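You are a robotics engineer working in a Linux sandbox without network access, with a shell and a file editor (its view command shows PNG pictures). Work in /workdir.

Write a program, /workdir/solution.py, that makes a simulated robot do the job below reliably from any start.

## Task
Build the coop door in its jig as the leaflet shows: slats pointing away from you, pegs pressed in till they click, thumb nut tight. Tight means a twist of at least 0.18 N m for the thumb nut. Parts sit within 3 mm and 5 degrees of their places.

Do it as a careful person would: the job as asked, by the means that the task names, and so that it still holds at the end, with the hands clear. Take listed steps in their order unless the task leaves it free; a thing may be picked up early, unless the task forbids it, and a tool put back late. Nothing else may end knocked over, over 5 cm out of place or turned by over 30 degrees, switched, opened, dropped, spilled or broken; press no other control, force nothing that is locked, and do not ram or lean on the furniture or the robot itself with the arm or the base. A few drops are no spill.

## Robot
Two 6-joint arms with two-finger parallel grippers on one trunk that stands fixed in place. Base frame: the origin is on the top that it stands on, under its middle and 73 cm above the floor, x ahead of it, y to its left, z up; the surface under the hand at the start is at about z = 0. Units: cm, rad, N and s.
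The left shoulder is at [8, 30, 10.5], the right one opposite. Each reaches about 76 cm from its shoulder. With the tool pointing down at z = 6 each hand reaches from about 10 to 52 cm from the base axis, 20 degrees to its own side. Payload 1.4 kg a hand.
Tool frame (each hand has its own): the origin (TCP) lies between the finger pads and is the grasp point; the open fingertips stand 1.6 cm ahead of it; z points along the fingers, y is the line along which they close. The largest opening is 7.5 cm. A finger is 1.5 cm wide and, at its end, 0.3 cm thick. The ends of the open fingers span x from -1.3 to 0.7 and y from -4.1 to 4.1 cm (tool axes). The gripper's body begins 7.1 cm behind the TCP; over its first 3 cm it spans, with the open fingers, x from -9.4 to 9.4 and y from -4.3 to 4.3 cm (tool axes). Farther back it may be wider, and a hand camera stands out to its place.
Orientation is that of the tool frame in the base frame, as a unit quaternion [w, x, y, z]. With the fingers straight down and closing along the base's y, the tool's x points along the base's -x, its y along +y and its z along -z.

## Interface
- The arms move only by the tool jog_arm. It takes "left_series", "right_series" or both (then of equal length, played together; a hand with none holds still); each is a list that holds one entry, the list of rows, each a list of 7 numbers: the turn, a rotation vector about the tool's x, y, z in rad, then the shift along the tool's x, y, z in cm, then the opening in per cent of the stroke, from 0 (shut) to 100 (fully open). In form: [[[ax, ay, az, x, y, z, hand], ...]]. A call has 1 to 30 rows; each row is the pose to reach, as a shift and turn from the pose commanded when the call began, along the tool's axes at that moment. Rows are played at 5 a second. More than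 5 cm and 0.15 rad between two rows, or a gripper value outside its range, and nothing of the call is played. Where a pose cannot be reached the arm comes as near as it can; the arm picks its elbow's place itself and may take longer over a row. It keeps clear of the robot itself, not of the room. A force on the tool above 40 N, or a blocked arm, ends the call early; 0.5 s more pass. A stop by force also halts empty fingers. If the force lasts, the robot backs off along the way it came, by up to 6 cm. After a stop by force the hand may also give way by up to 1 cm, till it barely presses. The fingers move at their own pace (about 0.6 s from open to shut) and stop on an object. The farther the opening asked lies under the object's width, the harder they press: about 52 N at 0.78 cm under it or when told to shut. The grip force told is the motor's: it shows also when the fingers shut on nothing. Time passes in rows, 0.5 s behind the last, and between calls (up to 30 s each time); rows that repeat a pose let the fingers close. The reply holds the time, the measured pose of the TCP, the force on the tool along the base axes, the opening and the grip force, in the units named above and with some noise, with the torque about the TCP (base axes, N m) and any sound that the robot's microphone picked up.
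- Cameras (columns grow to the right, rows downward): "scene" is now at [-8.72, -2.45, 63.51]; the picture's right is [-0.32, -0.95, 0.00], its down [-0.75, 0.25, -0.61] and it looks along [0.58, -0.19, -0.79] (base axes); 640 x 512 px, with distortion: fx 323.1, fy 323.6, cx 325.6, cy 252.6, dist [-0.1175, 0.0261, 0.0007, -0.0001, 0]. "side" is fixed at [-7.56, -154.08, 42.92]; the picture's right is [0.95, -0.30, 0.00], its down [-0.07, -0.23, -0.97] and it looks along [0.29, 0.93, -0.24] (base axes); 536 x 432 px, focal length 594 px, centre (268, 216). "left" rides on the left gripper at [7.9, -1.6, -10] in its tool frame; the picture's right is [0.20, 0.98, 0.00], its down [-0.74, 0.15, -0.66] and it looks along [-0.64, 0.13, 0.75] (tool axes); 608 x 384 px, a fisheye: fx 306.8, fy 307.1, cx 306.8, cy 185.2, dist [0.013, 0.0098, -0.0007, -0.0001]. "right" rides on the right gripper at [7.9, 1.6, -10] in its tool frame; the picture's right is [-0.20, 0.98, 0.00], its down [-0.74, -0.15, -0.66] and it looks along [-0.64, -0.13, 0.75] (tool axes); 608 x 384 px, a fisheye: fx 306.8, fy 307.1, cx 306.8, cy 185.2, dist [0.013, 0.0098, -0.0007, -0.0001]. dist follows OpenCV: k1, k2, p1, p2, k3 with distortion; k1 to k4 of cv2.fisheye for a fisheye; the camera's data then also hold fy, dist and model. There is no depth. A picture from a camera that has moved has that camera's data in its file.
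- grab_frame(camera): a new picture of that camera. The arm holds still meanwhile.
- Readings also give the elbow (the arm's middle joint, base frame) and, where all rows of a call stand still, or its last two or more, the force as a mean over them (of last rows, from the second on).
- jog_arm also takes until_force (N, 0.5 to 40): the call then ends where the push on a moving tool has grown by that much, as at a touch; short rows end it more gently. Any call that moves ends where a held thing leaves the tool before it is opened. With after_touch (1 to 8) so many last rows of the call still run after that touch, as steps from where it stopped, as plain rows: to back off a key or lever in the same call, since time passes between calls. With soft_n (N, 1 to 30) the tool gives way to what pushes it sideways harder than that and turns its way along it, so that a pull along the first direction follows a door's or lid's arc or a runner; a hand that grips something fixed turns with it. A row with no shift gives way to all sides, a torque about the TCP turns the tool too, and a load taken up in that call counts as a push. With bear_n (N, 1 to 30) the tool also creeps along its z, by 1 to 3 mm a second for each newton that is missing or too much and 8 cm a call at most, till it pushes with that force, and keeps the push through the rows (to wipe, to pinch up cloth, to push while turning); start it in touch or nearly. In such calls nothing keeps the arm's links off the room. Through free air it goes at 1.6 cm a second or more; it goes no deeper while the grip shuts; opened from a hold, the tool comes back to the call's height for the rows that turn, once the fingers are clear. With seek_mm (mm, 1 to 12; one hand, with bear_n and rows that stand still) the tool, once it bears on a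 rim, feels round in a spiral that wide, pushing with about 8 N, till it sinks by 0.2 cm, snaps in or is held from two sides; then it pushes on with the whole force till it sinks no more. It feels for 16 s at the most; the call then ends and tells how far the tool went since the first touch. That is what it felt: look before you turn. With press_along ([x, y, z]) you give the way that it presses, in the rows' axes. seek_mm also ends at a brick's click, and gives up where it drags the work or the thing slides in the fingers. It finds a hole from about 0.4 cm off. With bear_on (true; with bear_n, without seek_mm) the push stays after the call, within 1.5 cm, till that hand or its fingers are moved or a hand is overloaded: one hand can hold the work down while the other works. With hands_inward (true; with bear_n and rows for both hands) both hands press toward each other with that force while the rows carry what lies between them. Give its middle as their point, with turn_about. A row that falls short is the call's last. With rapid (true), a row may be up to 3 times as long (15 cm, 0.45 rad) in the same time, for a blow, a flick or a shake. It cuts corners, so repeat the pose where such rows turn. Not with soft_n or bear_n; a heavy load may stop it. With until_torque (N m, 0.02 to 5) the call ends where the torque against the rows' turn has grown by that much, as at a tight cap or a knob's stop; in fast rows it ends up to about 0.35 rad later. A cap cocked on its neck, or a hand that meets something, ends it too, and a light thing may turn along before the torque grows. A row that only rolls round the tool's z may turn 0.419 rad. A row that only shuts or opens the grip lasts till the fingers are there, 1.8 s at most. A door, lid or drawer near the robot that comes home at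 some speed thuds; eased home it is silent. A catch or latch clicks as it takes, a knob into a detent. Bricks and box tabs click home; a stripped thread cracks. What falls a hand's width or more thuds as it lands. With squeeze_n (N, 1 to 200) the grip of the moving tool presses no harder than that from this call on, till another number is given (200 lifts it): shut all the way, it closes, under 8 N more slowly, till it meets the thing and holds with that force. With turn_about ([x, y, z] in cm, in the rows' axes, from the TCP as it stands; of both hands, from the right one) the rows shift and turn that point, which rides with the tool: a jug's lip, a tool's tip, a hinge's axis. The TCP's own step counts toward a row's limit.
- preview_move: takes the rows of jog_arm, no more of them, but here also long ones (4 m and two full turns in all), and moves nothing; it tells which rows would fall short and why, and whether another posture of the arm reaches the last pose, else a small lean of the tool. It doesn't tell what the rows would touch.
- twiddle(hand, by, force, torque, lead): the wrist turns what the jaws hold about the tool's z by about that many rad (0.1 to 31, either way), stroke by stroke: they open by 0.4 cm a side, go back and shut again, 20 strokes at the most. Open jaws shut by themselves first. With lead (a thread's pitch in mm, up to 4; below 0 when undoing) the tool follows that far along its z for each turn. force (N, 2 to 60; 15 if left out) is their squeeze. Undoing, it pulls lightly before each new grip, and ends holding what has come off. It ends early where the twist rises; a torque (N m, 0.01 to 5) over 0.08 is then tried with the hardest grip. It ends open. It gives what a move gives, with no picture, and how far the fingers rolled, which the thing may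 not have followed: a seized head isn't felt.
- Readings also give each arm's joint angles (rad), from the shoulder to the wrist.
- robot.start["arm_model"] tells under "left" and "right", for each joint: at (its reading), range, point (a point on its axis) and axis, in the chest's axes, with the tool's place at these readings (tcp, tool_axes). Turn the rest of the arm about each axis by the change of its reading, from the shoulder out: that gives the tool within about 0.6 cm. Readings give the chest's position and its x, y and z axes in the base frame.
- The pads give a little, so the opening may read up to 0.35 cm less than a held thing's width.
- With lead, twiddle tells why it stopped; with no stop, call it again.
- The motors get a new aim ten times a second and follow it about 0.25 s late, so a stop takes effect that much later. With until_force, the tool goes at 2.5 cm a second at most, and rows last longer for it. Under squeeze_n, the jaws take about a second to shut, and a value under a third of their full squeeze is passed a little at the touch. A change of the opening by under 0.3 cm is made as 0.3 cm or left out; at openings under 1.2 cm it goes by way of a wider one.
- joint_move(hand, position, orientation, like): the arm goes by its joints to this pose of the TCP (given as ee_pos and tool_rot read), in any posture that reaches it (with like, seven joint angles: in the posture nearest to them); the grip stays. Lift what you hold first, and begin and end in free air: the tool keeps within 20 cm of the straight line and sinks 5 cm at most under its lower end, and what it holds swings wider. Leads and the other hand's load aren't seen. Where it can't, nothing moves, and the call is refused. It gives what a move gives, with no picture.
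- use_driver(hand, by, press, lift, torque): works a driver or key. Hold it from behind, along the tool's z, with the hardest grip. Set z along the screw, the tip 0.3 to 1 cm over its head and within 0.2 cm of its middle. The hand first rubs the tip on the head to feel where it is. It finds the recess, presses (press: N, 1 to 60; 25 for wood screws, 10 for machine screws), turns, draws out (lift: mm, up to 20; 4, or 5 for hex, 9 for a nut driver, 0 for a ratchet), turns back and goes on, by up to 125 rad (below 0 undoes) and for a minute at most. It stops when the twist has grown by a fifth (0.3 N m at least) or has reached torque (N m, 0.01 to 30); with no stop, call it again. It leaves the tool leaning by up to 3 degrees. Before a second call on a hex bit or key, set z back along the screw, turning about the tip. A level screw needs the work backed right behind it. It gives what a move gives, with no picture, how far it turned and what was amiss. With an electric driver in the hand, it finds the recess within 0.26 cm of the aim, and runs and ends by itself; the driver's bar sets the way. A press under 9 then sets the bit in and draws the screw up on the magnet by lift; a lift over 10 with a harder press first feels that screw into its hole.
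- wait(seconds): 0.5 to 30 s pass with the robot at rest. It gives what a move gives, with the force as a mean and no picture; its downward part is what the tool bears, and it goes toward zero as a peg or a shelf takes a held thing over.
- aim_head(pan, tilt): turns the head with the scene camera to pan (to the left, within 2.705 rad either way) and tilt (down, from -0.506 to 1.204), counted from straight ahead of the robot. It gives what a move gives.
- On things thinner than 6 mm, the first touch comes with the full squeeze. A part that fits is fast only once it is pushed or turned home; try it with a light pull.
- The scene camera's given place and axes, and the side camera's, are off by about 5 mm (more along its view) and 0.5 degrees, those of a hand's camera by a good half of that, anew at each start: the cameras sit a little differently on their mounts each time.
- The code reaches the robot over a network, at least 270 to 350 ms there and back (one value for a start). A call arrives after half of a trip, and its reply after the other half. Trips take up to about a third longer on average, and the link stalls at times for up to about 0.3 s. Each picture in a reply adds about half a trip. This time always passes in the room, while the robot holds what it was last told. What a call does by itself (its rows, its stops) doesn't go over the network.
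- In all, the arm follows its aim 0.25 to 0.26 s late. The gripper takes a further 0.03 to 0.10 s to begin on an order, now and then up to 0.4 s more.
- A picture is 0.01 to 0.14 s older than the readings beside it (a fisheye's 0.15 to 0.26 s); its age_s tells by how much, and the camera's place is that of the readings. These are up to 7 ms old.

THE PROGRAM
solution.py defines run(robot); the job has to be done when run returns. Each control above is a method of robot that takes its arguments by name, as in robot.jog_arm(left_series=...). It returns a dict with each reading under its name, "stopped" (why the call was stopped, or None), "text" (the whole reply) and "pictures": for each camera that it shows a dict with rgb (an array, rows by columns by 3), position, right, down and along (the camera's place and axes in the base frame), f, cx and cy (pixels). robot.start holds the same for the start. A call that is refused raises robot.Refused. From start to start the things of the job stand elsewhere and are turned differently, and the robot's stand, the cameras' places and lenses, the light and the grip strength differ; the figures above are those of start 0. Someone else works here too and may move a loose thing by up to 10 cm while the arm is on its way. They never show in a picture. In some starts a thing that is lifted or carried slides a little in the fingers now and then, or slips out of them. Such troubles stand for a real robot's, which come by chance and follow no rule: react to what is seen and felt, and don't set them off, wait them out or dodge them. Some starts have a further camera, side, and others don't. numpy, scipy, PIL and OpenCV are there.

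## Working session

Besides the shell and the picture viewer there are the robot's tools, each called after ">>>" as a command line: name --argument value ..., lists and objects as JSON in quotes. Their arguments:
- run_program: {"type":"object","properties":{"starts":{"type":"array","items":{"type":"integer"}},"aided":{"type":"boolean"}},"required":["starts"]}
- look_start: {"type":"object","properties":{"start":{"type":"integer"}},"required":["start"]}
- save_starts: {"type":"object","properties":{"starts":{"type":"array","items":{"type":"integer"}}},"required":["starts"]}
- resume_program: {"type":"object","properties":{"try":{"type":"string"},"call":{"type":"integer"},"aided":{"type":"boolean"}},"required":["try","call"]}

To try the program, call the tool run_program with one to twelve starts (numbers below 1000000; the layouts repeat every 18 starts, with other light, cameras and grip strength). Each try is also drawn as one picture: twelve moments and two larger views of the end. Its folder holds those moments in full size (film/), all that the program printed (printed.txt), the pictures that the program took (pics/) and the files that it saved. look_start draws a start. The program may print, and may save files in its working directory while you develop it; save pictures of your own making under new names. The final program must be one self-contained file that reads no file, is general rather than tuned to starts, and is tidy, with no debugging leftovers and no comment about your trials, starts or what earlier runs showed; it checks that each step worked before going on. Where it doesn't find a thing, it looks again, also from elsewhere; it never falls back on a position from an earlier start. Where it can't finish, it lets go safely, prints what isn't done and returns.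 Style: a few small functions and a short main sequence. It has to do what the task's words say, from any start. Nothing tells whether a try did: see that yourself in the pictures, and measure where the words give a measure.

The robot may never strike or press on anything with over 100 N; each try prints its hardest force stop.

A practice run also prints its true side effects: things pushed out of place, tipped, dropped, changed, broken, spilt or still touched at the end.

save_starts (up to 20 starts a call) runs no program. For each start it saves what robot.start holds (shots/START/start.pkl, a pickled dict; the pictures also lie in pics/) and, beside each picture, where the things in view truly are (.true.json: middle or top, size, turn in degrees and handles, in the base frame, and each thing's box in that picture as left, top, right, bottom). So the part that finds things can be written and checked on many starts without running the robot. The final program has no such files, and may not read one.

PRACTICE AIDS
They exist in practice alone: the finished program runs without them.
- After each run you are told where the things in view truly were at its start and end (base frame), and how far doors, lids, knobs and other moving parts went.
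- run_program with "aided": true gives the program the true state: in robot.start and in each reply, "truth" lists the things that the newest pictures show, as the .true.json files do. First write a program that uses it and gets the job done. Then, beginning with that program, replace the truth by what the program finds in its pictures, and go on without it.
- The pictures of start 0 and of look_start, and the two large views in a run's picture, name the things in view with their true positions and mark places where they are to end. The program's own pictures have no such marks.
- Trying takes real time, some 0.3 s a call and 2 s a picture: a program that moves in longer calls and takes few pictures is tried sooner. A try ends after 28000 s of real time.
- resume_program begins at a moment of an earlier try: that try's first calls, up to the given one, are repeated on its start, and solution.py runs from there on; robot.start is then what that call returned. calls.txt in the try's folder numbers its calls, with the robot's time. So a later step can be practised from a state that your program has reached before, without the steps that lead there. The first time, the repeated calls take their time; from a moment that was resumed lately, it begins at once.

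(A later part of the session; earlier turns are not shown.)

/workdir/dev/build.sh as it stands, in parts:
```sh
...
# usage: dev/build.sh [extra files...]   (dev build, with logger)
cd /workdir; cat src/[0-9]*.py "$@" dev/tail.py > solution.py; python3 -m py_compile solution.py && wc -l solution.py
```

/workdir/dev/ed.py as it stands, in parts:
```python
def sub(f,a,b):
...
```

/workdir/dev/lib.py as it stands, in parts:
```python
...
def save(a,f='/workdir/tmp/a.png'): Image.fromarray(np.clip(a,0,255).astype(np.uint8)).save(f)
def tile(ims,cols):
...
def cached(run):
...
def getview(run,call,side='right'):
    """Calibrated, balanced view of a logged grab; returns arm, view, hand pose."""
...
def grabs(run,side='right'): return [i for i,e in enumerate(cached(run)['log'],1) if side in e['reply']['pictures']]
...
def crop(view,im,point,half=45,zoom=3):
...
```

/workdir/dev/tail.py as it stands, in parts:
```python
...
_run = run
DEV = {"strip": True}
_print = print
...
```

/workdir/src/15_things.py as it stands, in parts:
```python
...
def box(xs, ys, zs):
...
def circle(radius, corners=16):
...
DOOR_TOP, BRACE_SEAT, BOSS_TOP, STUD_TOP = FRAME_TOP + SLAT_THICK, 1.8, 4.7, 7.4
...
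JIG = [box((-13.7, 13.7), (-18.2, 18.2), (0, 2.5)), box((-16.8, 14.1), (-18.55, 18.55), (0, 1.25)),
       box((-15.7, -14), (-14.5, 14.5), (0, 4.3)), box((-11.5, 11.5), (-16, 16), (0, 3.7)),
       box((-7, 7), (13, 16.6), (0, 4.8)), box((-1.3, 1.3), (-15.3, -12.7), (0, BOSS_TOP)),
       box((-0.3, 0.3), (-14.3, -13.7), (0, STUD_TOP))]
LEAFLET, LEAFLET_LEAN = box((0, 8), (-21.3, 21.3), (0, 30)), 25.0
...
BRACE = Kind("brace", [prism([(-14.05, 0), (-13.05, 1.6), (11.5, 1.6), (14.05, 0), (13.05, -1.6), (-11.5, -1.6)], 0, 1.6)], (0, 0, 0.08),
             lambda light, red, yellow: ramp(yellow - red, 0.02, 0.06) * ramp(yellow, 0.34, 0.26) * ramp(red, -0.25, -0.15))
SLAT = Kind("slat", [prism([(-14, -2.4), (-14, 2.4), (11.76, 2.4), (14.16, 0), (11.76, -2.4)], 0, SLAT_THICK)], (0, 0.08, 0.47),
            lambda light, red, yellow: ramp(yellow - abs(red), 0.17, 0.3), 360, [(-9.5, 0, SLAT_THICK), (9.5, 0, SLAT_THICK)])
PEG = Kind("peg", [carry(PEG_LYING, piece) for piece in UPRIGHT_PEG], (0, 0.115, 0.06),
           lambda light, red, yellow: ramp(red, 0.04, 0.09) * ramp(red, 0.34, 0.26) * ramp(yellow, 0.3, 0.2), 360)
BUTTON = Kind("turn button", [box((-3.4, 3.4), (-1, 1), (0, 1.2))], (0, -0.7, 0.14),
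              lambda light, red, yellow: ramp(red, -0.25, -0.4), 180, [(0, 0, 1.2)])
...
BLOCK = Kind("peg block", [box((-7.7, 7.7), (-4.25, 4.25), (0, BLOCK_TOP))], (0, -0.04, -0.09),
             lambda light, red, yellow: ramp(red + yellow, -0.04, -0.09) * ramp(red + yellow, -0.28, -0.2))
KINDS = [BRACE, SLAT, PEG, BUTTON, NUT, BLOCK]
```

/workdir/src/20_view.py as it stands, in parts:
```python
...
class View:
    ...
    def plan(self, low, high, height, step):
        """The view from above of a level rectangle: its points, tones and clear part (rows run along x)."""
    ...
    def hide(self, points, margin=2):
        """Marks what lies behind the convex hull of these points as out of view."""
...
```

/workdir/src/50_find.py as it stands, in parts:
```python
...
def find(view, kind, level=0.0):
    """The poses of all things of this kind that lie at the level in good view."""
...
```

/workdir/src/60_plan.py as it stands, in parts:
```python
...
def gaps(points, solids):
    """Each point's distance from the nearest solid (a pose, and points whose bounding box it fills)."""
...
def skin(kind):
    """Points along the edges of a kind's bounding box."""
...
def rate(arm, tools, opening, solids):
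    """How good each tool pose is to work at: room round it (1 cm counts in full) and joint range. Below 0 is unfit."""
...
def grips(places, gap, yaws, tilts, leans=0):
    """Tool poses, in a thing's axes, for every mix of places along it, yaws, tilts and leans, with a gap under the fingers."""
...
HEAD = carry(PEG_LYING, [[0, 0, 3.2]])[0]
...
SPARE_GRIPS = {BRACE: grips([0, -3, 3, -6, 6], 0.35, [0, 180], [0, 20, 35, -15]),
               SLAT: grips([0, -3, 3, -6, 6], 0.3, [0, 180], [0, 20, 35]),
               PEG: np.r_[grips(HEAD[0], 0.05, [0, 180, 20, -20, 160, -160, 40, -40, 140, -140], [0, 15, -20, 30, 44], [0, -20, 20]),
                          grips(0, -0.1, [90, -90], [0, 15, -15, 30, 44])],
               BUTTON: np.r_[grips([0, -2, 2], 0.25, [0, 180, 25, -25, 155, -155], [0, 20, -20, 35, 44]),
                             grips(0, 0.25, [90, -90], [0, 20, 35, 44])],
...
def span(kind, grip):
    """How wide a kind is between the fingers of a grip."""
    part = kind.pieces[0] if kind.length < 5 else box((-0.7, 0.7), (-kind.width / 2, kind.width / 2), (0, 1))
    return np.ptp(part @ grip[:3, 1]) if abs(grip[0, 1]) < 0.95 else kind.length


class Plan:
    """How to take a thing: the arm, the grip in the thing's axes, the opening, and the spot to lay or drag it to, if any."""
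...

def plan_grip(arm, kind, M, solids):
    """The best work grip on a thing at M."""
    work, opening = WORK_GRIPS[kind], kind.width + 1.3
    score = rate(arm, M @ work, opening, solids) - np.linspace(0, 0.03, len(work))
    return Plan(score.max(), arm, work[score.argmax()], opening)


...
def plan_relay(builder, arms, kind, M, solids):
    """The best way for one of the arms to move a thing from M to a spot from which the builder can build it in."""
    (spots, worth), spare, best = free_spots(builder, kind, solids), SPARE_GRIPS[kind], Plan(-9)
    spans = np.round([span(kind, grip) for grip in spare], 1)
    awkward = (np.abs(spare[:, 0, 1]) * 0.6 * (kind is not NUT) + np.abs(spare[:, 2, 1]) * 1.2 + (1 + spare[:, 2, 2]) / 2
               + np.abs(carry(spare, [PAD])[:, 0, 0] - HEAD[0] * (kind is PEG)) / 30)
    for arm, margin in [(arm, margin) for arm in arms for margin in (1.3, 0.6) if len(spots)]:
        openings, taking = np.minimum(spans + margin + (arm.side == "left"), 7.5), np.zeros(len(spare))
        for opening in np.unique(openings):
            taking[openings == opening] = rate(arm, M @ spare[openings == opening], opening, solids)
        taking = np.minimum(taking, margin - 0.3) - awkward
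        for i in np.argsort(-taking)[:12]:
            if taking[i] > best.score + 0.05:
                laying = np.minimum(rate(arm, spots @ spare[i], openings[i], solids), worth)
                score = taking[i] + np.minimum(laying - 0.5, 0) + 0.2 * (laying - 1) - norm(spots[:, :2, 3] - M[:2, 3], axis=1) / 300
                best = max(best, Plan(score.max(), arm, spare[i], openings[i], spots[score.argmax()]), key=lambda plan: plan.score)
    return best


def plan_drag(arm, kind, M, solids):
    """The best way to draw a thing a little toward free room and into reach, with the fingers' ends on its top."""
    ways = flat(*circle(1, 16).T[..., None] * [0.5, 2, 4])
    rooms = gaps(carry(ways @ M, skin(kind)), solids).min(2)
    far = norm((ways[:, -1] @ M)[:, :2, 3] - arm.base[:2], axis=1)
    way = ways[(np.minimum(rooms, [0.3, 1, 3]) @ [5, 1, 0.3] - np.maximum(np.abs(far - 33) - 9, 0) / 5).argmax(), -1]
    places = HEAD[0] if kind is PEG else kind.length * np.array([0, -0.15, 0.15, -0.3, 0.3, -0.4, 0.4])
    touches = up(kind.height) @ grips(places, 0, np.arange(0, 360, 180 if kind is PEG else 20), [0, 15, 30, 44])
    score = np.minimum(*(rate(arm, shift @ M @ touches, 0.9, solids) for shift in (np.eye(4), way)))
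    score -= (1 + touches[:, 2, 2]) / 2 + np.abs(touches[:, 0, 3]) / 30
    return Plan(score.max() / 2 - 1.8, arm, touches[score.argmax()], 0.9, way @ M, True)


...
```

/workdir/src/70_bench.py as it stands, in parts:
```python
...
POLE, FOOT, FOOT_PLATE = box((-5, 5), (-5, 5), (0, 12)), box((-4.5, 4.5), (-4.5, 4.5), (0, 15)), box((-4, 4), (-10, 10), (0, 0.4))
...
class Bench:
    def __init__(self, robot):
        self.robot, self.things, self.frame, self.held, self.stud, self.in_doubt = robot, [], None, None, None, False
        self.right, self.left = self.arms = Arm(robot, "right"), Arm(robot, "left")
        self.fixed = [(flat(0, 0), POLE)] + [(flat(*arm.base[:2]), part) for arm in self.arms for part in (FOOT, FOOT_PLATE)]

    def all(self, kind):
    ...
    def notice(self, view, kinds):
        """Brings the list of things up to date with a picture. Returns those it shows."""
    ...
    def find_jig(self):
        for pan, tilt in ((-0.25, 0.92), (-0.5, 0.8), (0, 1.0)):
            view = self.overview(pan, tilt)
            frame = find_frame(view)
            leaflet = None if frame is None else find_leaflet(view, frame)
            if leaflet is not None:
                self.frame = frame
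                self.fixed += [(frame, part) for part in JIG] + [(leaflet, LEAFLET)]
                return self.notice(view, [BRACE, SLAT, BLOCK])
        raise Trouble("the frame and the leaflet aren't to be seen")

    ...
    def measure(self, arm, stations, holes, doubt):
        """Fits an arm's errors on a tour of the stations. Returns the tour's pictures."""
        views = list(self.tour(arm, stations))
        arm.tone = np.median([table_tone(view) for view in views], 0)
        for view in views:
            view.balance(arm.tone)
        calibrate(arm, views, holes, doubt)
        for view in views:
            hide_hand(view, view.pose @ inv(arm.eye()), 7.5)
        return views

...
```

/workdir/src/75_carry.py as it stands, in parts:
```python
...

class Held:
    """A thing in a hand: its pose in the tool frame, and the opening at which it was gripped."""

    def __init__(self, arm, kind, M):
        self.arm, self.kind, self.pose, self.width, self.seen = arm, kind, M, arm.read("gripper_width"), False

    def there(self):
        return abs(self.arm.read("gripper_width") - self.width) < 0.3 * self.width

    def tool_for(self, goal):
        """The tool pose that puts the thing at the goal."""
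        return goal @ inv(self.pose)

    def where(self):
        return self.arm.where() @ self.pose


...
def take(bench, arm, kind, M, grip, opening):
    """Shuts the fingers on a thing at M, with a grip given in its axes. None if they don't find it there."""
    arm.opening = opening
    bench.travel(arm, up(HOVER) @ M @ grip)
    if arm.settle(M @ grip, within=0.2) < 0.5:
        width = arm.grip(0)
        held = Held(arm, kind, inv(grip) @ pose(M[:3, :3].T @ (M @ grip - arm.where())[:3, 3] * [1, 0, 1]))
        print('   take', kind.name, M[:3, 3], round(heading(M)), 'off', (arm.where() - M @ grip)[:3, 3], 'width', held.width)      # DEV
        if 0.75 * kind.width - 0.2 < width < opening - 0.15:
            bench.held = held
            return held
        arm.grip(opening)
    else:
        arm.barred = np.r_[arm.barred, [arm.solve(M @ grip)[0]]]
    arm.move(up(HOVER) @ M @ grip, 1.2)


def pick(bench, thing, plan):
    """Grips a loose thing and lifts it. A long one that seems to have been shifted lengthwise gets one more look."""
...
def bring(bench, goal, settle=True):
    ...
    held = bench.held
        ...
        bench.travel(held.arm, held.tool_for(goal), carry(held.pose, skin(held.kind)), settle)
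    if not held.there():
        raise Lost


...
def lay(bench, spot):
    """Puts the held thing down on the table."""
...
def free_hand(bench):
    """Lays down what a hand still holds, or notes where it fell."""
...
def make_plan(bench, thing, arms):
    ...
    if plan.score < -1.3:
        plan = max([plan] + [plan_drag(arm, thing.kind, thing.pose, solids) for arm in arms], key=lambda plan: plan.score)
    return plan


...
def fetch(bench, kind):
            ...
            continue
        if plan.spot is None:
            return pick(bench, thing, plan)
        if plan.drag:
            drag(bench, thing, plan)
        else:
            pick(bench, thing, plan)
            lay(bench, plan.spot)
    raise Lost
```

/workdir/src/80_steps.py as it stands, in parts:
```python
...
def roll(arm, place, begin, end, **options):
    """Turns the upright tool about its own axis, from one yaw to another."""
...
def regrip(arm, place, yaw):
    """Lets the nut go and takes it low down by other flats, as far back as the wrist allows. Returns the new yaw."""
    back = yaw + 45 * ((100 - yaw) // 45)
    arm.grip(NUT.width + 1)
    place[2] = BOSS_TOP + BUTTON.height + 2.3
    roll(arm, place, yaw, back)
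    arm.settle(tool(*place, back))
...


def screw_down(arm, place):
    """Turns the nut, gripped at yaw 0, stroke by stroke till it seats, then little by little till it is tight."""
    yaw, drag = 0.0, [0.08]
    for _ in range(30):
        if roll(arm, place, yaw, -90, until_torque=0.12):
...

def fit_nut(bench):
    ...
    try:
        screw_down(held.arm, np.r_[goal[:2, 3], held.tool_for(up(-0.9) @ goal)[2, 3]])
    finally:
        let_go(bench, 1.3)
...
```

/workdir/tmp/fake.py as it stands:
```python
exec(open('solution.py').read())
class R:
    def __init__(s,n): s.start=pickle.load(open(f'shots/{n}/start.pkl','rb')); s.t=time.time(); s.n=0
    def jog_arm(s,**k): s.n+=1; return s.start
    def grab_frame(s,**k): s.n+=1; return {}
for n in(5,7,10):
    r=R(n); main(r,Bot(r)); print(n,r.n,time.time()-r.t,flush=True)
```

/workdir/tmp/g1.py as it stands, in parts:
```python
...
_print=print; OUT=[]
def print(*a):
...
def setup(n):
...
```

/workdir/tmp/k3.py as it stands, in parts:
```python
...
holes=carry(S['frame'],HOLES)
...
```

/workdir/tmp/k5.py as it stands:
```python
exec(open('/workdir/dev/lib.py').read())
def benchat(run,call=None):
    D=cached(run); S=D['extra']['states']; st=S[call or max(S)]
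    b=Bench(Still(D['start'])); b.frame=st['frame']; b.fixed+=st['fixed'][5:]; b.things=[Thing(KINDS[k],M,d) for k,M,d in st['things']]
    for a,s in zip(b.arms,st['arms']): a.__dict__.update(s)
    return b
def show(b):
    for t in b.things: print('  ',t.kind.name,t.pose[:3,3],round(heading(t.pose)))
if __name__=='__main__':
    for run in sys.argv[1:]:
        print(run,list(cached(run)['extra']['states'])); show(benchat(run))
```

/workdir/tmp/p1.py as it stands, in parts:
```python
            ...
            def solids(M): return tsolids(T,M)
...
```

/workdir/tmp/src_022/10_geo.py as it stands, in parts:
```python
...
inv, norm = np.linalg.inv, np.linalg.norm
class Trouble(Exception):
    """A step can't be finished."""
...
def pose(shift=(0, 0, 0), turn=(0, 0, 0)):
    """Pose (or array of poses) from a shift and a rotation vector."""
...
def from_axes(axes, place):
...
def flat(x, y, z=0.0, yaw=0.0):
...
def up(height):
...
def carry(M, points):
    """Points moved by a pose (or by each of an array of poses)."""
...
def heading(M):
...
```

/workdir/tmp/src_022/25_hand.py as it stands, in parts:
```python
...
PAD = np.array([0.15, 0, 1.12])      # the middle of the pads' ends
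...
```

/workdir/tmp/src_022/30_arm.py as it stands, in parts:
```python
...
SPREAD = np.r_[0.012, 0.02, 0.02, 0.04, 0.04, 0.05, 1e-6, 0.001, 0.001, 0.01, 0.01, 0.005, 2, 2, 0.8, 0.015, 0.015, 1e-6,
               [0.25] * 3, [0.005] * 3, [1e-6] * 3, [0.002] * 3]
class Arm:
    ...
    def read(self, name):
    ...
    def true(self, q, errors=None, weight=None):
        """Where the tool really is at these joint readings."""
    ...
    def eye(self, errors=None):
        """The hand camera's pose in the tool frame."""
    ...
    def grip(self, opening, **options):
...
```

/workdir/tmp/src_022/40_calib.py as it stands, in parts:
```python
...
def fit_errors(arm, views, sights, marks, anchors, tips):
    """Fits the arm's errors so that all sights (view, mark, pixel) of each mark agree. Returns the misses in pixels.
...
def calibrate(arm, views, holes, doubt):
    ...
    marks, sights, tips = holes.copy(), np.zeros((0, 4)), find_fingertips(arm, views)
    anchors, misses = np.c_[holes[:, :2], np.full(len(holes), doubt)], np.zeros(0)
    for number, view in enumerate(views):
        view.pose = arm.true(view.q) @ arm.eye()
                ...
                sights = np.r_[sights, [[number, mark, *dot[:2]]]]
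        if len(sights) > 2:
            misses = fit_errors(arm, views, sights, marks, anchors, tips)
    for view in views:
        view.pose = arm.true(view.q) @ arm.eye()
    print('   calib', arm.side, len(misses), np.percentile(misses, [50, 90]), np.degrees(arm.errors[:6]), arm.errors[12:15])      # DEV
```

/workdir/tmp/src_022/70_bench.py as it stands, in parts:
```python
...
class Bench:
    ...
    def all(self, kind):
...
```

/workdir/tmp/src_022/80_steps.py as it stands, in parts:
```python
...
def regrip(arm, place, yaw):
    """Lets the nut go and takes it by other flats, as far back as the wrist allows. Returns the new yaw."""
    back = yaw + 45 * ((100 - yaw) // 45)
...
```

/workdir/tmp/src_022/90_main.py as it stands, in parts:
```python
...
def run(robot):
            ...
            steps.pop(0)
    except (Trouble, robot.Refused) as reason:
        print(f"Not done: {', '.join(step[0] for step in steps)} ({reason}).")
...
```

View /workdir/start0/pics/000_scene.png

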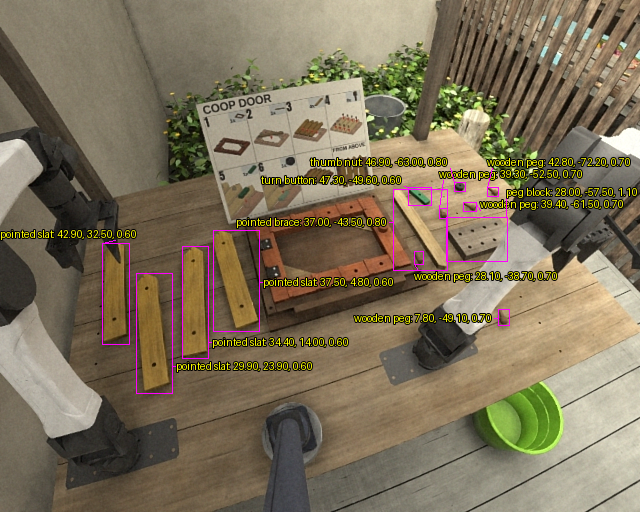

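```bash
cd /workdir && export OMP_NUM_THREADS=1 && cat > tmp/g2.py <<'EOF'
exec(open('/workdir/tmp/g1.py').read().split("if __name__=='__main__':\n  for")[0])
for n in map(int,sys.argv[1:]):
    r,b=setup(n)
    b.things=[t for t in b.things if t.kind not in (BRACE,SLAT)]
    _print(n,[(t.kind.name[:5],t.pose[:2,3].round(1).tolist(),round(heading(t.pose))) for t in b.things if t.kind is not PEG])
    for t in b.all(PEG):
        s=b.solids(t)
        p=plan_relay(b.right,[b.right],PEG,t.pose,s); d=plan_drag(b.right,PEG,t.pose,s)
        _print('  ',t.pose[:2,3].round(1),round(heading(t.pose)),'r %.1f'%norm(t.pose[:2,3]-b.right.base[:2]),'direct %.2f relay %.2f drag %.2f'%(plan_grip(b.right,PEG,t.pose,s).score,p.score,d.score))
EOF
python3 tmp/g2.py 2 7 16; cat tmp/p1.py | head -30
```

```text
2 [('turn ', [23.3, -73.0], -64), ('thumb', [36.4, -69.2], -76)]
   [ 54.8 -54.5] -14 r 54.6 direct 0.95 relay 0.83 drag -1.36
   [ 19.  -35.6] -105 r 14.1 direct -9.00 relay -6.40 drag -1.54
   [ 13.7 -63.6] 152 r 34.4 direct -9.00 relay 0.91 drag -1.32
   [ 19.5 -64.3] 101 r 36.8 direct -9.00 relay 0.91 drag -1.33
   [ 47.3 -66.8] -73 r 55.3 direct 0.95 relay 0.83 drag -1.36
   [ 18.5 -26. ] -134 r 13.1 direct -9.00 relay -4.07 drag -6.32
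   [  6.6 -46.6] 166 r 16.6 direct -9.00 relay 0.92 drag -1.32
   [ 36.3 -49.5] 138 r 36.0 direct -9.00 relay 0.92 drag -1.33
7 [('turn ', [14.3, -42.8], -4), ('thumb', [42.6, -55.5], 179), ('peg b', [28.0, -57.5], -90)]
   [ 37.3 -57.2] 29 r 41.5 direct -0.91 relay 0.90 drag -1.32
   [ 36.7 -73.7] 164 r 53.4 direct -9.00 relay 0.80 drag -1.35
   [ 42.7 -68.6] -22 r 53.3 direct -2.90 relay 0.81 drag -1.36
   [ 28.3 -38.4] -56 r 23.8 direct -24.08 relay -8.91 drag -6.23
   [ 50.2 -58.6] 127 r 52.6 direct -9.00 relay 0.75 drag -1.35
   [  5.4 -54.2] 140 r 24.2 direct -9.00 relay 0.93 drag -1.32
   [ 45.2 -50.1] 34 r 44.1 direct -2.90 relay 0.93 drag -1.33
   [ 15.2 -55. ] -76 r 26.7 direct 0.95 relay 0.94 drag -1.32
16 [('turn ', [40.4, -53.3], 53), ('thumb', [39.0, -62.2], -154), ('peg b', [28.0, -57.5], -90)]
   [ 19.5 -64.2] -11 r 36.7 direct 0.95 relay 0.94 drag -1.32
   [ 30.4 -69.2] 174 r 46.2 direct -9.00 relay 0.85 drag -1.33
   [ 56.4 -57.7] -38 r 57.5 direct 0.95 relay 0.82 drag -1.36
   [ 25.7 -42.3] 167 r 23.2 direct -9.00 relay 0.69 drag -1.32
   [ 26.7 -38.7] -115 r 22.4 direct -9.00 relay -8.37 drag -4.47
   [ 14.3 -23.8] -5 r 10.4 direct -42.50 relay 0.21 drag -1.64
   [ 47.8 -71.2] -115 r 58.7 direct -9.00 relay 0.50 drag -6.32
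   [ 49.  -50.1] -107 r 47.5 direct 0.34 relay 0.82 drag -1.41
exec(open('/workdir/dev/lib.py').read()); DEV={}
exec(open('/workdir/dev/x_common.py').read())
import json
def alltruth(n):
    T=[]
    for c in('scene','side','left','right'):
        f=f'shots/{n}/pics/000_{c}.true.json'
        if os.path.exists(f):
            for t in json.load(open(f))['things']:
                if not any(t['name']==u['name'] and t['centre']==u['centre'] for u in T): T.append(t)
    return T
if __name__=='__main__':
  for n in map(int,sys.argv[1:]):
    st=pickle.load(open(f'shots/{n}/start.pkl','rb')); R,L=Arm(Still(st),'right'),Arm(Still(st),'left'); T=alltruth(n); t0=time.time(); out=[]
    for kind in (BRACE,SLAT,PEG,BUTTON,NUT):
        todo=tposes(T,kind)
        while todo:
            def solids(M): return tsolids(T,M)
            sc=[best_grip(R,kind,M,solids(M))[1] for M in todo]; i=int(np.argmax(sc)); 
            if sc[i]>0.2: out.append('%s d%.1f'%(kind.name[:2],sc[i]))
            else:
                if kind is SLAT: i=int(np.argmin([M[1,3] for M in todo]))
                else: i=int(np.argmin([norm(M[:2,3]-R.base[:2]) for M in todo]))
                M=todo[i]; a,G,spot,s=plan_relay([R,L] if kind is SLAT else [R],kind,M,solids(M))
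                out.append('%s R%.1f'%(kind.name[:2],s)+('' if s>0.05 else '[%.0f %.0f %.0f]'%(*M[:2,3],heading(M))))
            M=todo.pop(i); T=[t for t in T if norm(np.array(t['centre'][:2])-M[:2,3])>.01]
    print(n,'%.0fs'%(time.time()-t0),' | '.join(out),flush=True)
```

```bash
cd /workdir && export OMP_NUM_THREADS=1 && ls runs | tail -30; cat tmp/k7.py; python3 tmp/s2.py 'peg [78]' 022_start25 022_start20 022_start34; grep -h TROUBLE runs/022_*/out.txt
```

```text
017_start17
018_start1
018_start5
018_start7
018_start9
019_start1
019_start9
020_start9
021_start1
021_start16
021_start2
021_start5
021_start7
021_start9
022_start18
022_start20
022_start21
022_start22
022_start24
022_start25
022_start26
022_start28
022_start29
022_start32
022_start34
022_start35
023_start18
023_start22
023_start28
023_start34
exec(open('/workdir/dev/lib.py').read())
ims=[]
for run,c in (('022_start25',580),('022_start25',582),('022_start24',601),('022_start24',47)):
    arm,view,hand=getview(run,c); im=view.rgb.copy()
    for M,corners in view.fixed: view.hide(carry(M,corners))
    for g in candidates(view,PEG,0):
        M,shown,agreed=fit_pose(view,PEG,g); print(run,c,g[:2,3],M[:2,3],'shown %.2f agreed %.2f stands %.2f'%(shown,agreed,stands_out(view,PEG,M)))
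    im=cv2.resize(im,None,fx=2,fy=2,interpolation=cv2.INTER_CUBIC)
    for z,xs,ys,col in ((0,(-16.7,13.8),(-18.3,18.3),(255,0,255)),(1.2,(-16.7,13.8),(-18.3,18.3),(0,0,255)),(2.4,(-12.6,12.6),(-17.1,17.1),(0,255,0))):
        P=np.array([[xs[0],ys[0]],[xs[1],ys[0]],[xs[1],ys[1]],[xs[0],ys[1]]])
        for a,b in zip(P,np.roll(P,-1,0)):
            for u,v in view.pixel(carry(view.frame,np.c_[np.linspace(a,b,80),np.full(80,z)])): cv2.circle(im,(int(2*u+0.5),int(2*v+0.5)),1,col,-1)
    ims.append(im[:420,300:1200])
save(tile(ims,2))
25 530 peg 7: T536(38,-73,z-0.0,w1.4) T547(24,-69,z-0.0,w1.4) T557(24,-69,z0.0,w1.4) H(0.94,p-0,0.00,-0.09) o(-0.01,0.06) g0.11 g0.53 p-0.1:0.79/19 p0.9:-0.30/22* p1.3:-0.58/25*
25 577 peg 8: TROUBLE
20 431 peg 7: LOST437pick T443(20,-35,z0.0,w1.4) LOST453pick LOST458pick LOST463pick LOST468pick LOST473pick TROUBLE
[202] TROUBLE brace it keeps going wrong
[313] TROUBLE slat 2 the slat isn't to be seen at its place
[89] TROUBLE brace the brace is out of reach
[473] TROUBLE peg 7 it keeps going wrong
[319] TROUBLE peg 1 a peg doesn't click home
[361] TROUBLE peg 2 it keeps going wrong
[205] TROUBLE brace it keeps going wrong
[629] TROUBLE peg 8 it keeps going wrong
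[644] TROUBLE peg 8 no peg is to be found
[94] TROUBLE brace the brace is out of reach
[739] TROUBLE thumb nut the thumb nut isn't on its stud
[203] TROUBLE brace it keeps going wrong
[266] TROUBLE slat 3 the slat is out of reach
[400] TROUBLE peg 5 it keeps going wrong
[431] TROUBLE peg 6 it keeps going wrong
[361] TROUBLE peg 4 a peg doesn't click home
[505] TROUBLE peg 8 it keeps going wrong
[198] TROUBLE brace it keeps going wrong
[445] TROUBLE peg 2 a peg doesn't click home
[133] TROUBLE brace it keeps going wrong
```

```bash
cd /workdir && export OMP_NUM_THREADS=1 && cat > tmp/m1.py <<'EOF'
exec(open('/workdir/dev/lib.py').read())
def best_views(run,point,n=3):
    out=[]
    for c in grabs(run):
        if c<10: continue
        p=cached(run)['log'][c-1]['reply']['pictures']['right']
        d=norm(np.array(p['position'])-point)
        loc=from_axes([p['right'],p['down'],p['along']],p['position']); l=carry(inv(loc),[point])[0]
        if l[2]>0 and abs(l[0]/l[2])<1.1 and -0.55<l[1]/l[2]<0.15: out.append((d,c))
    return [c for d,c in sorted(out)[:n]]
if __name__=='__main__':
  ims=[]
  for run,pt in (('022_start25',(28.3,-38.4,0.7)),('022_start34',(26.7,-38.7,.7)),('022_start20',(18.5,-26,.7)),('022_start20',(19,-35.6,.7))):
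    cs=best_views(run,np.array(pt),3); print(run,cs)
    for c in cs:
        arm,view,hand=getview(run,c); im=view.rgb.copy()
        ims.append(crop(view,im,np.array(pt),60,3))
    ims+= [ims[-1]*0]*(3-len(cs))
  save(tile(ims,3))
EOF
python3 tmp/m1.py
```

```text
022_start25 [582, 580, 584]
022_start34 [75, 52, 47]
022_start20 [416, 431, 394]
022_start20 [433, 439, 319]
```

View /workdir/tmp/a.png

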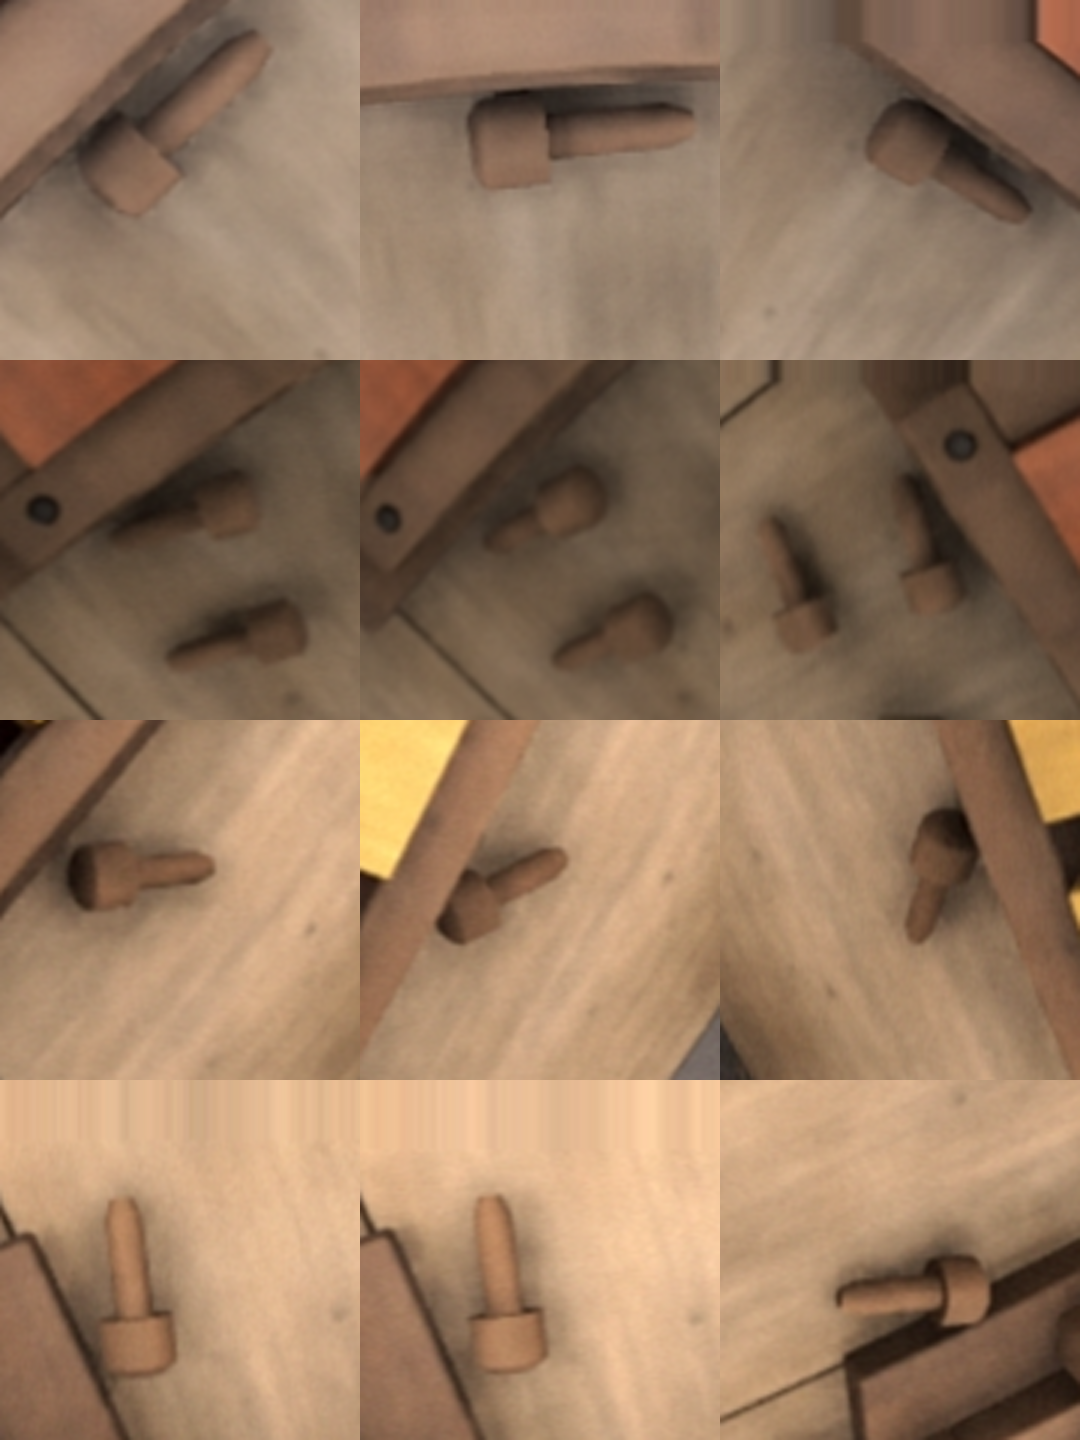

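```bash
cd /workdir && export OMP_NUM_THREADS=1 && cat > tmp/m2.py <<'EOF'
exec(open('/workdir/tmp/k5.py').read().split("if __name__")[0]); DEV={}
def desc(p):
    if p.grip is None: return '%.2f'%p.score
    g=p.grip; return '%.2f g%.0f l%.0f t%.0f x%.1f open %.1f'%(p.score,np.degrees(np.arctan2(-g[0,1],g[1,1])),np.degrees(np.arcsin(g[2,1])),np.degrees(np.arccos(-g[2,2])),carry(g,[PAD])[0,0],p.opening)+('' if p.spot is None else ' -> %s'%p.spot[:2,3].round(1))
def fresh(b):
    # new jig dims
    keep=[f for f in b.fixed[5:] if f[1].shape==LEAFLET.shape and np.allclose(f[1],LEAFLET)]+[f for f in b.fixed[5:] if f[0][2,3]>1]
    b.fixed=b.fixed[:5]+[(b.frame,p) for p in JIG]+keep
if __name__=='__main__':
  for run,cs in (('022_start25',(582,580)),('022_start34',(75,52,47)),('022_start20',(416,431,394,433,439)),('022_start24',(601,))):
    b=benchat(run); fresh(b); b.things=[t for t in b.things if t.kind is BLOCK]
    for c in cs:
        arm,view,hand=getview(run,c)
        for M,corners in b.fixed: view.hide(carry(M,corners))
        for M in find(view,PEG):
            if gaps(M[None,:3,3],b.fixed[5:12])[0]<3:
                s=b.solids(); print(run,c,M[:2,3],round(heading(M)),'| relay',desc(plan_relay(b.right,[b.right],PEG,M,s)),'| drag',desc(plan_drag(b.right,PEG,M,s)))
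EOF
python3 tmp/m2.py
```

```text
022_start25 582 [ 29.11 -37.57] 1 | relay -0.37 g-90 l0 t0 x0.0 open 5.2 -> [ 31.4 -41.8] | drag -1.59 g-0 l0 t0 x-1.3 open 0.9 -> [ 27.6 -41.3]
022_start25 580 [ 29.09 -37.6 ] 1 | relay -0.33 g-90 l0 t0 x0.0 open 5.2 -> [ 31.4 -41.8] | drag -1.57 g-0 l0 t0 x-1.3 open 0.9 -> [ 27.6 -41.3]
022_start34 75 [ 27.04 -38.29] 165 | relay -1.23 g140 l20 t25 x-1.3 open 2.4 -> [ 13.5 -50.7] | drag -1.42 g180 l0 t15 x-1.3 open 0.9 -> [ 27.  -42.3]
022_start34 52 [ 27.03 -38.28] 166 | relay -1.73 g140 l20 t25 x-1.3 open 2.4 -> [ 13.5 -50.7] | drag -1.43 g180 l0 t15 x-1.3 open 0.9 -> [ 27.  -42.3]
022_start34 47 [ 27.02 -38.27] 165 | relay -1.45 g140 l20 t25 x-1.3 open 2.4 -> [ 13.5 -50.7] | drag -1.42 g180 l0 t15 x-1.3 open 0.9 -> [ 27.  -42.3]
022_start20 416 [ 19.58 -25.94] -134 | relay -3.68 g140 l-20 t25 x-1.3 open 2.5 -> [ 15.3 -10.1] | drag -6.32 g-0 l0 t0 x-1.3 open 0.9 -> [ 15.9 -24.4]
022_start20 416 [ 20.14 -35.52] -106 | relay -4.81 g140 l-20 t25 x-1.3 open 3.2 -> [ 13.5 -50.7] | drag -1.55 g180 l0 t15 x-1.3 open 0.9 -> [ 16.4 -37.1]
022_start20 431 [ 19.56 -25.89] -134 | relay -3.36 g140 l-20 t25 x-1.3 open 2.5 -> [ 15.3 -10.1] | drag -6.32 g-0 l0 t0 x-1.3 open 0.9 -> [ 15.9 -24.4]
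022_start20 394 [ 19.54 -25.88] -134 | relay -3.12 g140 l-20 t25 x-1.3 open 2.5 -> [ 15.3 -10.1] | drag -6.32 g-0 l0 t0 x-1.3 open 0.9 -> [ 15.8 -24.4]
022_start20 433 [ 20.16 -35.44] -106 | relay -4.81 g140 l-20 t25 x-1.3 open 3.2 -> [ 13.5 -50.7] | drag -1.55 g180 l0 t15 x-1.3 open 0.9 -> [ 16.5 -37. ]
022_start20 433 [ 19.58 -25.86] -134 | relay -3.50 g140 l-20 t25 x-1.3 open 2.5 -> [ 15.3 -10.1] | drag -6.32 g-0 l0 t0 x-1.3 open 0.9 -> [ 15.9 -24.3]
022_start20 439 [ 19.92 -35.41] -103 | relay -3.69 g140 l-20 t25 x-1.3 open 3.2 -> [ 13.5 -50.7] | drag -1.47 g180 l0 t15 x-1.3 open 0.9 -> [ 17.1 -38.2]
022_start20 439 [ 19.62 -25.87] -135 | relay -4.37 g140 l-20 t25 x-1.3 open 2.5 -> [ 15.3 -10.1] | drag -6.32 g-0 l0 t0 x-1.3 open 0.9 -> [ 15.9 -24.3]
022_start24 601 [ 42.66 -38.23] 173 | relay -2.79 g90 l0 t0 x0.0 open 4.5 -> [ 45.  -48.2] | drag -1.54 g180 l0 t0 x-1.3 open 0.9 -> [ 41.1 -41.9]
```

```bash
cd /workdir && export OMP_NUM_THREADS=1 && cat dev/ed.py && cat > tmp/m3.py <<'EOF'
exec(open('/workdir/dev/ed.py').read())
f='/workdir/src/60_plan.py'
sub(f,'''                          grips(0, -0.1, [90, -90], [0, 15, -15, 30, 44])],''','''                          grips(0.7, -0.05, [0, 180, 20, -20, 160, -160, 40, -40, 140, -140], [0, 15, 30]),
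                          grips(0, -0.1, [90, -90], [0, 15, -15, 30, 44])],''')
sub(f,'''    """How wide a kind is between the fingers of a grip."""
    part = kind.pieces[0] if kind.length < 5 else box((-0.7, 0.7), (-kind.width / 2, kind.width / 2), (0, 1))
    return np.ptp(part @ grip[:3, 1]) if abs(grip[0, 1]) < 0.95 else kind.length
''','''    """The opening that just takes in a kind between the fingers of a grip."""
    pieces = [carry(inv(grip), piece) - PAD for piece in kind.pieces]
    steps = np.linspace(0, 1, int(3 * kind.length))[:, None, None, None]
    x, y, _ = np.concatenate([(p + steps * (p[:, None] - p)).reshape(-1, 3) for p in pieces]).T
    return 2 * np.abs(y[np.abs(x) < 0.8]).max()
''')
sub(f,'''    ways = flat(*circle(1, 16).T[..., None] * [0.5, 2, 4])
    rooms = gaps(carry(ways @ M, skin(kind)), solids).min(2)
    far = norm((ways[:, -1] @ M)[:, :2, 3] - arm.base[:2], axis=1)
    way = ways[(np.minimum(rooms, [0.3, 1, 3]) @ [5, 1, 0.3] - np.maximum(np.abs(far - 33) - 9, 0) / 5).argmax(), -1]
    places = HEAD[0] if kind is PEG else kind.length * np.array([0, -0.15, 0.15, -0.3, 0.3, -0.4, 0.4])
    touches = up(kind.height) @ grips(places, 0, np.arange(0, 360, 180 if kind is PEG else 20), [0, 15, 30, 44])
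    score = np.minimum(*(rate(arm, shift @ M @ touches, 0.9, solids) for shift in (np.eye(4), way)))
    score -= (1 + touches[:, 2, 2]) / 2 + np.abs(touches[:, 0, 3]) / 30
    return Plan(score.max() / 2 - 1.8, arm, touches[score.argmax()], 0.9, way @ M, True)
''','''    ways = flat(*circle(1, 16).T[..., None] * [0.5, 2, 3.5])
    rooms = gaps(carry(ways @ M, skin(kind)), solids).min(2)
    far = norm((ways[:, -1] @ M)[:, :2, 3] - arm.base[:2], axis=1)
    gains = np.minimum(rooms, [0.3, 1, 3]) @ [5, 1, 0.3] - np.maximum(np.abs(far - 33) - 9, 0) / 5
    places = HEAD[0] if kind is PEG else kind.length * np.array([0, -0.15, 0.15, -0.3, 0.3, -0.4, 0.4])
    touches = up(kind.height) @ grips(places, 0, np.arange(0, 360, 20), [0, 15, 30, 44])
    awkward = (1 + touches[:, 2, 2]) / 2 + np.abs(touches[:, 0, 3]) / 30 + np.abs(touches[:, 0, 1]) * (kind is PEG)
    touching, plans = rate(arm, M @ touches, 0.9, solids), []
    for i in np.argsort(-gains)[:5]:
        score = np.minimum(touching, rate(arm, ways[i, -1] @ M @ touches, 0.9, solids)) - awkward + gains[i] - gains.max()
        plans.append(Plan(score.max() / 2 - 1.8, arm, touches[score.argmax()], 0.9, ways[i, -1] @ M, True))
    return best_of(plans)
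''')
sub(f,'''def plan_grip(arm''','''def best_of(plans):
    return max(plans, key=lambda plan: plan.score)


def plan_grip(arm''')
sub(f,'''best = max(best, Plan(score.max(), arm, spare[i], openings[i], spots[score.argmax()]), key=lambda plan: plan.score)''','''best = best_of([best, Plan(score.max(), arm, spare[i], openings[i], spots[score.argmax()])])''')
sub('/workdir/src/75_carry.py','''plan = max([plan] + [plan_drag(arm, thing.kind, thing.pose, solids) for arm in arms], key=lambda plan: plan.score)''','''plan = best_of([plan] + [plan_drag(arm, thing.kind, thing.pose, solids) for arm in arms])''')
EOF
cp -r src tmp/src_024 && python3 tmp/m3.py && time python3 tmp/m2.py && python3 - <<'EOF'
exec(open('/workdir/dev/lib.py').read())
for k in KINDS[:5]:
    t=time.time(); print(k.name,np.round([span(k,g) for g in SPARE_GRIPS[k]],1)[::3],time.time()-t)
EOF
```

```text
def sub(f,a,b):
    f='/workdir/'+f; s=open(f).read(); assert s.count(a)==1,(f,s.count(a),a); open(f,'w').write(s.replace(a,b))Traceback (most recent call last):
  File "/workdir/tmp/m3.py", line 3, in <module>
    sub(f,'''                          grips(0, -0.1, [90, -90], [0, 15, -15, 30, 44])],''','''                          grips(0.7, -0.05, [0, 180, 20, -20, 160, -160, 40, -40, 140, -140], [0, 15, 30]),
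    ~~~^^^^^^^^^^^^^^^^^^^^^^^^^^^^^^^^^^^^^^^^^^^^^^^^^^^^^^^^^^^^^^^^^^^^^^^^^^^^^^^^^^^^^^^^^^^^^^^^^^^^^^^^^^^^^^^^^^^^^^^^^^^^^^^^^^^^^^^^^^^^^^^^^^^^^^^^^^^^^^^^^^^^^^^^^^^^^^^^^^^^^^^^^^^^^^^^^^^
                              grips(0, -0.1, [90, -90], [0, 15, -15, 30, 44])],''')
                              ^^^^^^^^^^^^^^^^^^^^^^^^^^^^^^^^^^^^^^^^^^^^^^^^^^^^^
  File "<string>", line 2, in sub
FileNotFoundError: [Errno 2] No such file or directory: '/workdir//workdir/src/60_plan.py'
```

```bash
cd /workdir && export OMP_NUM_THREADS=1 && sed -i "s#'/workdir/src#'src#g" tmp/m3.py && python3 tmp/m3.py && time python3 tmp/m2.py && python3 - <<'EOF'
exec(open('/workdir/dev/lib.py').read())
for k in KINDS[:5]:
    t=time.time(); print(k.name,np.round([span(k,g) for g in SPARE_GRIPS[k]],1)[::5],time.time()-t)
EOF
```

```text
022_start25 582 [ 29.11 -37.57] 1 | relay -0.37 g-90 l0 t0 x0.0 open 5.2 -> [ 31.4 -41.8] | drag -1.59 g-0 l0 t0 x-1.3 open 0.9 -> [ 29.1 -41.1]
022_start25 580 [ 29.09 -37.6 ] 1 | relay -0.33 g-90 l0 t0 x0.0 open 5.2 -> [ 31.4 -41.8] | drag -1.57 g-0 l0 t0 x-1.3 open 0.9 -> [ 29.1 -41.1]
022_start34 75 [ 27.04 -38.29] 165 | relay -3.17 g140 l20 t28 x-1.3 open 3.2 -> [ 18.6 -48. ] | drag -1.42 g180 l0 t15 x-1.3 open 0.9 -> [ 27.  -41.8]
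022_start34 52 [ 27.03 -38.28] 166 | relay -3.17 g140 l20 t28 x-1.3 open 3.2 -> [ 18.6 -48. ] | drag -1.43 g180 l0 t15 x-1.3 open 0.9 -> [ 27.  -41.8]
022_start34 47 [ 27.02 -38.27] 165 | relay -3.17 g140 l20 t28 x-1.3 open 3.2 -> [ 18.6 -48. ] | drag -1.42 g180 l0 t15 x-1.3 open 0.9 -> [ 27.  -41.8]
022_start20 416 [ 19.58 -25.94] -134 | relay -0.05 g-160 l0 t15 x0.7 open 2.6 -> [ 24.  -42.6] | drag -1.89 g-140 l0 t15 x-1.3 open 0.9 -> [ 16.1 -25.9]
022_start20 416 [ 20.14 -35.52] -106 | relay -0.11 g-40 l0 t0 x0.7 open 4.7 -> [ 24.  -42.6] | drag -1.55 g180 l0 t15 x-1.3 open 0.9 -> [ 16.9 -36.9]
022_start20 431 [ 19.56 -25.89] -134 | relay -0.03 g-160 l0 t15 x0.7 open 2.6 -> [ 24.  -42.6] | drag -1.88 g-140 l0 t15 x-1.3 open 0.9 -> [ 16.3 -24.5]
022_start20 394 [ 19.54 -25.88] -134 | relay -0.00 g-160 l0 t15 x0.7 open 2.6 -> [ 24.  -42.6] | drag -1.88 g-140 l0 t15 x-1.3 open 0.9 -> [ 16.3 -24.5]
022_start20 433 [ 20.16 -35.44] -106 | relay -0.20 g-40 l0 t0 x0.7 open 4.7 -> [ 24.  -42.6] | drag -1.55 g180 l0 t15 x-1.3 open 0.9 -> [ 16.9 -36.8]
022_start20 433 [ 19.58 -25.86] -134 | relay -0.05 g-160 l0 t15 x0.7 open 2.6 -> [ 24.  -42.6] | drag -1.88 g-140 l0 t15 x-1.3 open 0.9 -> [ 16.3 -24.5]
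022_start20 439 [ 19.92 -35.41] -103 | relay 0.18 g-0 l0 t0 x0.7 open 1.4 -> [ 24.  -42.6] | drag -1.47 g180 l0 t15 x-1.3 open 0.9 -> [ 17.4 -37.9]
022_start20 439 [ 19.62 -25.87] -135 | relay -0.08 g-160 l0 t15 x0.7 open 1.9 -> [ 24.  -42.6] | drag -1.89 g-140 l0 t15 x-1.3 open 0.9 -> [ 16.1 -25.9]
022_start24 601 [ 42.66 -38.23] 173 | relay -2.79 g90 l0 t0 x0.0 open 4.5 -> [ 45.  -48.2] | drag -1.54 g180 l0 t0 x-1.3 open 0.9 -> [ 42.7 -41.7]
brace [3.2 3.2 3.2 3.2 3.2 3.2 3.2 3.2] 0.0030710697174072266
slat [4.8 4.8 4.8 4.8 4.8 4.8] 0.0015494823455810547
peg [1.6 1.8 1.8 1.6 1.8 1.8 1.9 2.  1.9 1.9 1.9 2.1 1.9 2.  1.9 1.9 1.9 2.1 2.4 2.6 3.2 2.4 2.3 3.1 2.4 2.6 1.9 2.4 1.9 2.6 0.8 0.8 2.1 1.4 4.  3.2 3.9 3.9] 0.22236347198486328
turn button [2.  2.  2.9 2.9 2.9 2.9 2.  2.  2.7 2.7 2.7 2.7 2.  2.  2.7 2.7 2.7 2.7 6.8 6.8] 0.0025510787963867188
thumb nut [2.6 2.6 2.6 2.6 2.6 2.6 2.6 2.6] 0.0020503997802734375
real	0m25.407s
user	0m25.271s
sys	0m0.140s
```

```bash
cd /workdir && export OMP_NUM_THREADS=1 && cat > tmp/m4.py <<'EOF'
exec(open('/workdir/dev/ed.py').read())
f='src/75_carry.py'
sub(f,'''        return abs(self.arm.read("gripper_width") - self.width) < 0.3 * self.width''','''        return self.arm.read("gripper_width") > EMPTY''')
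sub(f,'''class Held:''','''EMPTY = 0.35      # fingers that shut further than this hold nothing


class Held:''')
sub(f,'''        if 0.75 * kind.width - 0.2 < width < opening - 0.15:''','''        if EMPTY < width < opening - 0.15:''')
sub(f,'''        if plan.spot is None:
            return pick(bench, thing, plan)
        if plan.drag:
            drag(bench, thing, plan)
        else:
            pick(bench, thing, plan)
            lay(bench, plan.spot)
''','''        if plan.drag:
            drag(bench, thing, plan)
            continue
        held = pick(bench, thing, plan)
        if plan.spot is not None:
            lay(bench, plan.spot)
        elif abs(held.width - kind.width) < 0.65:
            return held
        else:
            free_hand(bench)
''')
sub('src/80_steps.py','''    if not held.there():
        raise Lost
    return (held''','''    if abs(arm.read("gripper_width") - held.width) > 0.5:
        raise Lost
    return (held''')
f='src/70_bench.py'
sub(f,'''        self.fixed = [(flat(0, 0), POLE)] + [(flat(*arm.base[:2]), part) for arm in self.arms for part in (FOOT, FOOT_PLATE)]
''','''        self.stands = [(flat(0, 0), POLE)] + [(flat(*arm.base[:2]), part) for arm in self.arms for part in (FOOT, FOOT_PLATE)]
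        self.fixed = list(self.stands)
''')
sub(f,'''                self.frame = frame
                self.fixed += [(frame, part) for part in JIG] + [(leaflet, LEAFLET)]
                return self.notice(view, [BRACE, SLAT, BLOCK])
        raise Trouble("the frame and the leaflet aren't to be seen")''','''                self.frame, self.things = frame, []
                self.fixed = self.stands + [(frame, part) for part in JIG] + [(leaflet, LEAFLET)]
                self.notice(view, [BRACE, SLAT, BLOCK])
                if self.all(SLAT):
                    return
        raise Trouble("the frame, the leaflet and the slats aren't to be seen")''')
f='src/40_calib.py'
sub(f,'''    for view in views:
        view.pose = arm.true(view.q) @ arm.eye()
    print('   calib', arm.side, len(misses),''','''    for view in views:
        view.pose = arm.true(view.q) @ arm.eye()
    print('   calib', arm.side, len(misses), len(set(sights[misses < 2, 1]) & set(range(len(holes)))), len(holes),''')
sub(f,'''arm.errors[12:15])      # DEV
''','''arm.errors[12:15])      # DEV
    if len(set(sights[misses < 2, 1]) & set(range(len(holes)))) < len(holes) / 2:
        arm.errors = np.zeros(len(SPREAD))
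        raise Lost
''')
sub(f,'''        if len(sights) > 2:
            misses = fit_errors(arm, views, sights, marks, anchors, tips)
''','''        misses = fit_errors(arm, views, sights, marks, anchors, tips) if len(sights) > 2 else np.full(len(sights), 9.0)
''')
sub(f,'''    anchors, misses = np.c_[holes[:, :2], np.full(len(holes), doubt)], np.zeros(0)
''','''    anchors = np.c_[holes[:, :2], np.full(len(holes), doubt)]
''')
sub('src/90_main.py','''    except (Trouble, robot.Refused) as reason:''','''    except Exception as reason:''')
sub('dev/tail.py','DEV = {"strip": True}','DEV = {}')
f='src/80_steps.py'
sub(f,'''    """Lets the nut go and takes it low down by other flats, as far back as the wrist allows. Returns the new yaw."""''','''    """Lets the nut go and takes it by other flats, as far back as the wrist allows. Returns the new yaw."""''')
sub(f,'''    place[2] = BOSS_TOP + BUTTON.height + 2.3
''','')
sub(f,'''def screw_down(arm, place):
    """Turns the nut, gripped at yaw 0, stroke by stroke till it seats, then little by little till it is tight."""
    yaw, drag = 0.0, [0.08]
''','''def screw_down(arm, place):
    """Turns the nut stroke by stroke till it seats, then little by little till it is tight."""
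    yaw, drag = regrip(arm, place, -90.0), [0.08]
''')
sub(f,'''        screw_down(held.arm, np.r_[goal[:2, 3], held.tool_for(up(-0.9) @ goal)[2, 3]])
''','''        roll(held.arm, np.r_[goal[:2, 3], held.tool_for(up(-0.9) @ goal)[2, 3]], 0, -90, until_torque=0.12)
        screw_down(held.arm, np.r_[goal[:2, 3], BOSS_TOP + BUTTON.height + 2.3])
''')
EOF
python3 tmp/m4.py; cat tmp/k3.py; grep -h "stroke\|tight" runs/022_start28/out.txt | head -40
```

```text
exec(open('/workdir/tmp/k2.py').read().split("if __name__")[0])
arm,views,S=survey_views(sys.argv[1],'right')
holes=carry(S['frame'],HOLES)
old=match_dots
def match_dots(seen,known,reach,near):
    p=old(seen,known,reach,near); print(reach,p,arm.errors[12:15]); return p
calibrate(arm,views,holes,0.03)
for v in views[:8]:
    dots=find_dots(v,v.ground(v.centre-[0,70],SLAT_THICK)); print(v.ground(dots[:,:2],dots[:,2]).T[:2])
```

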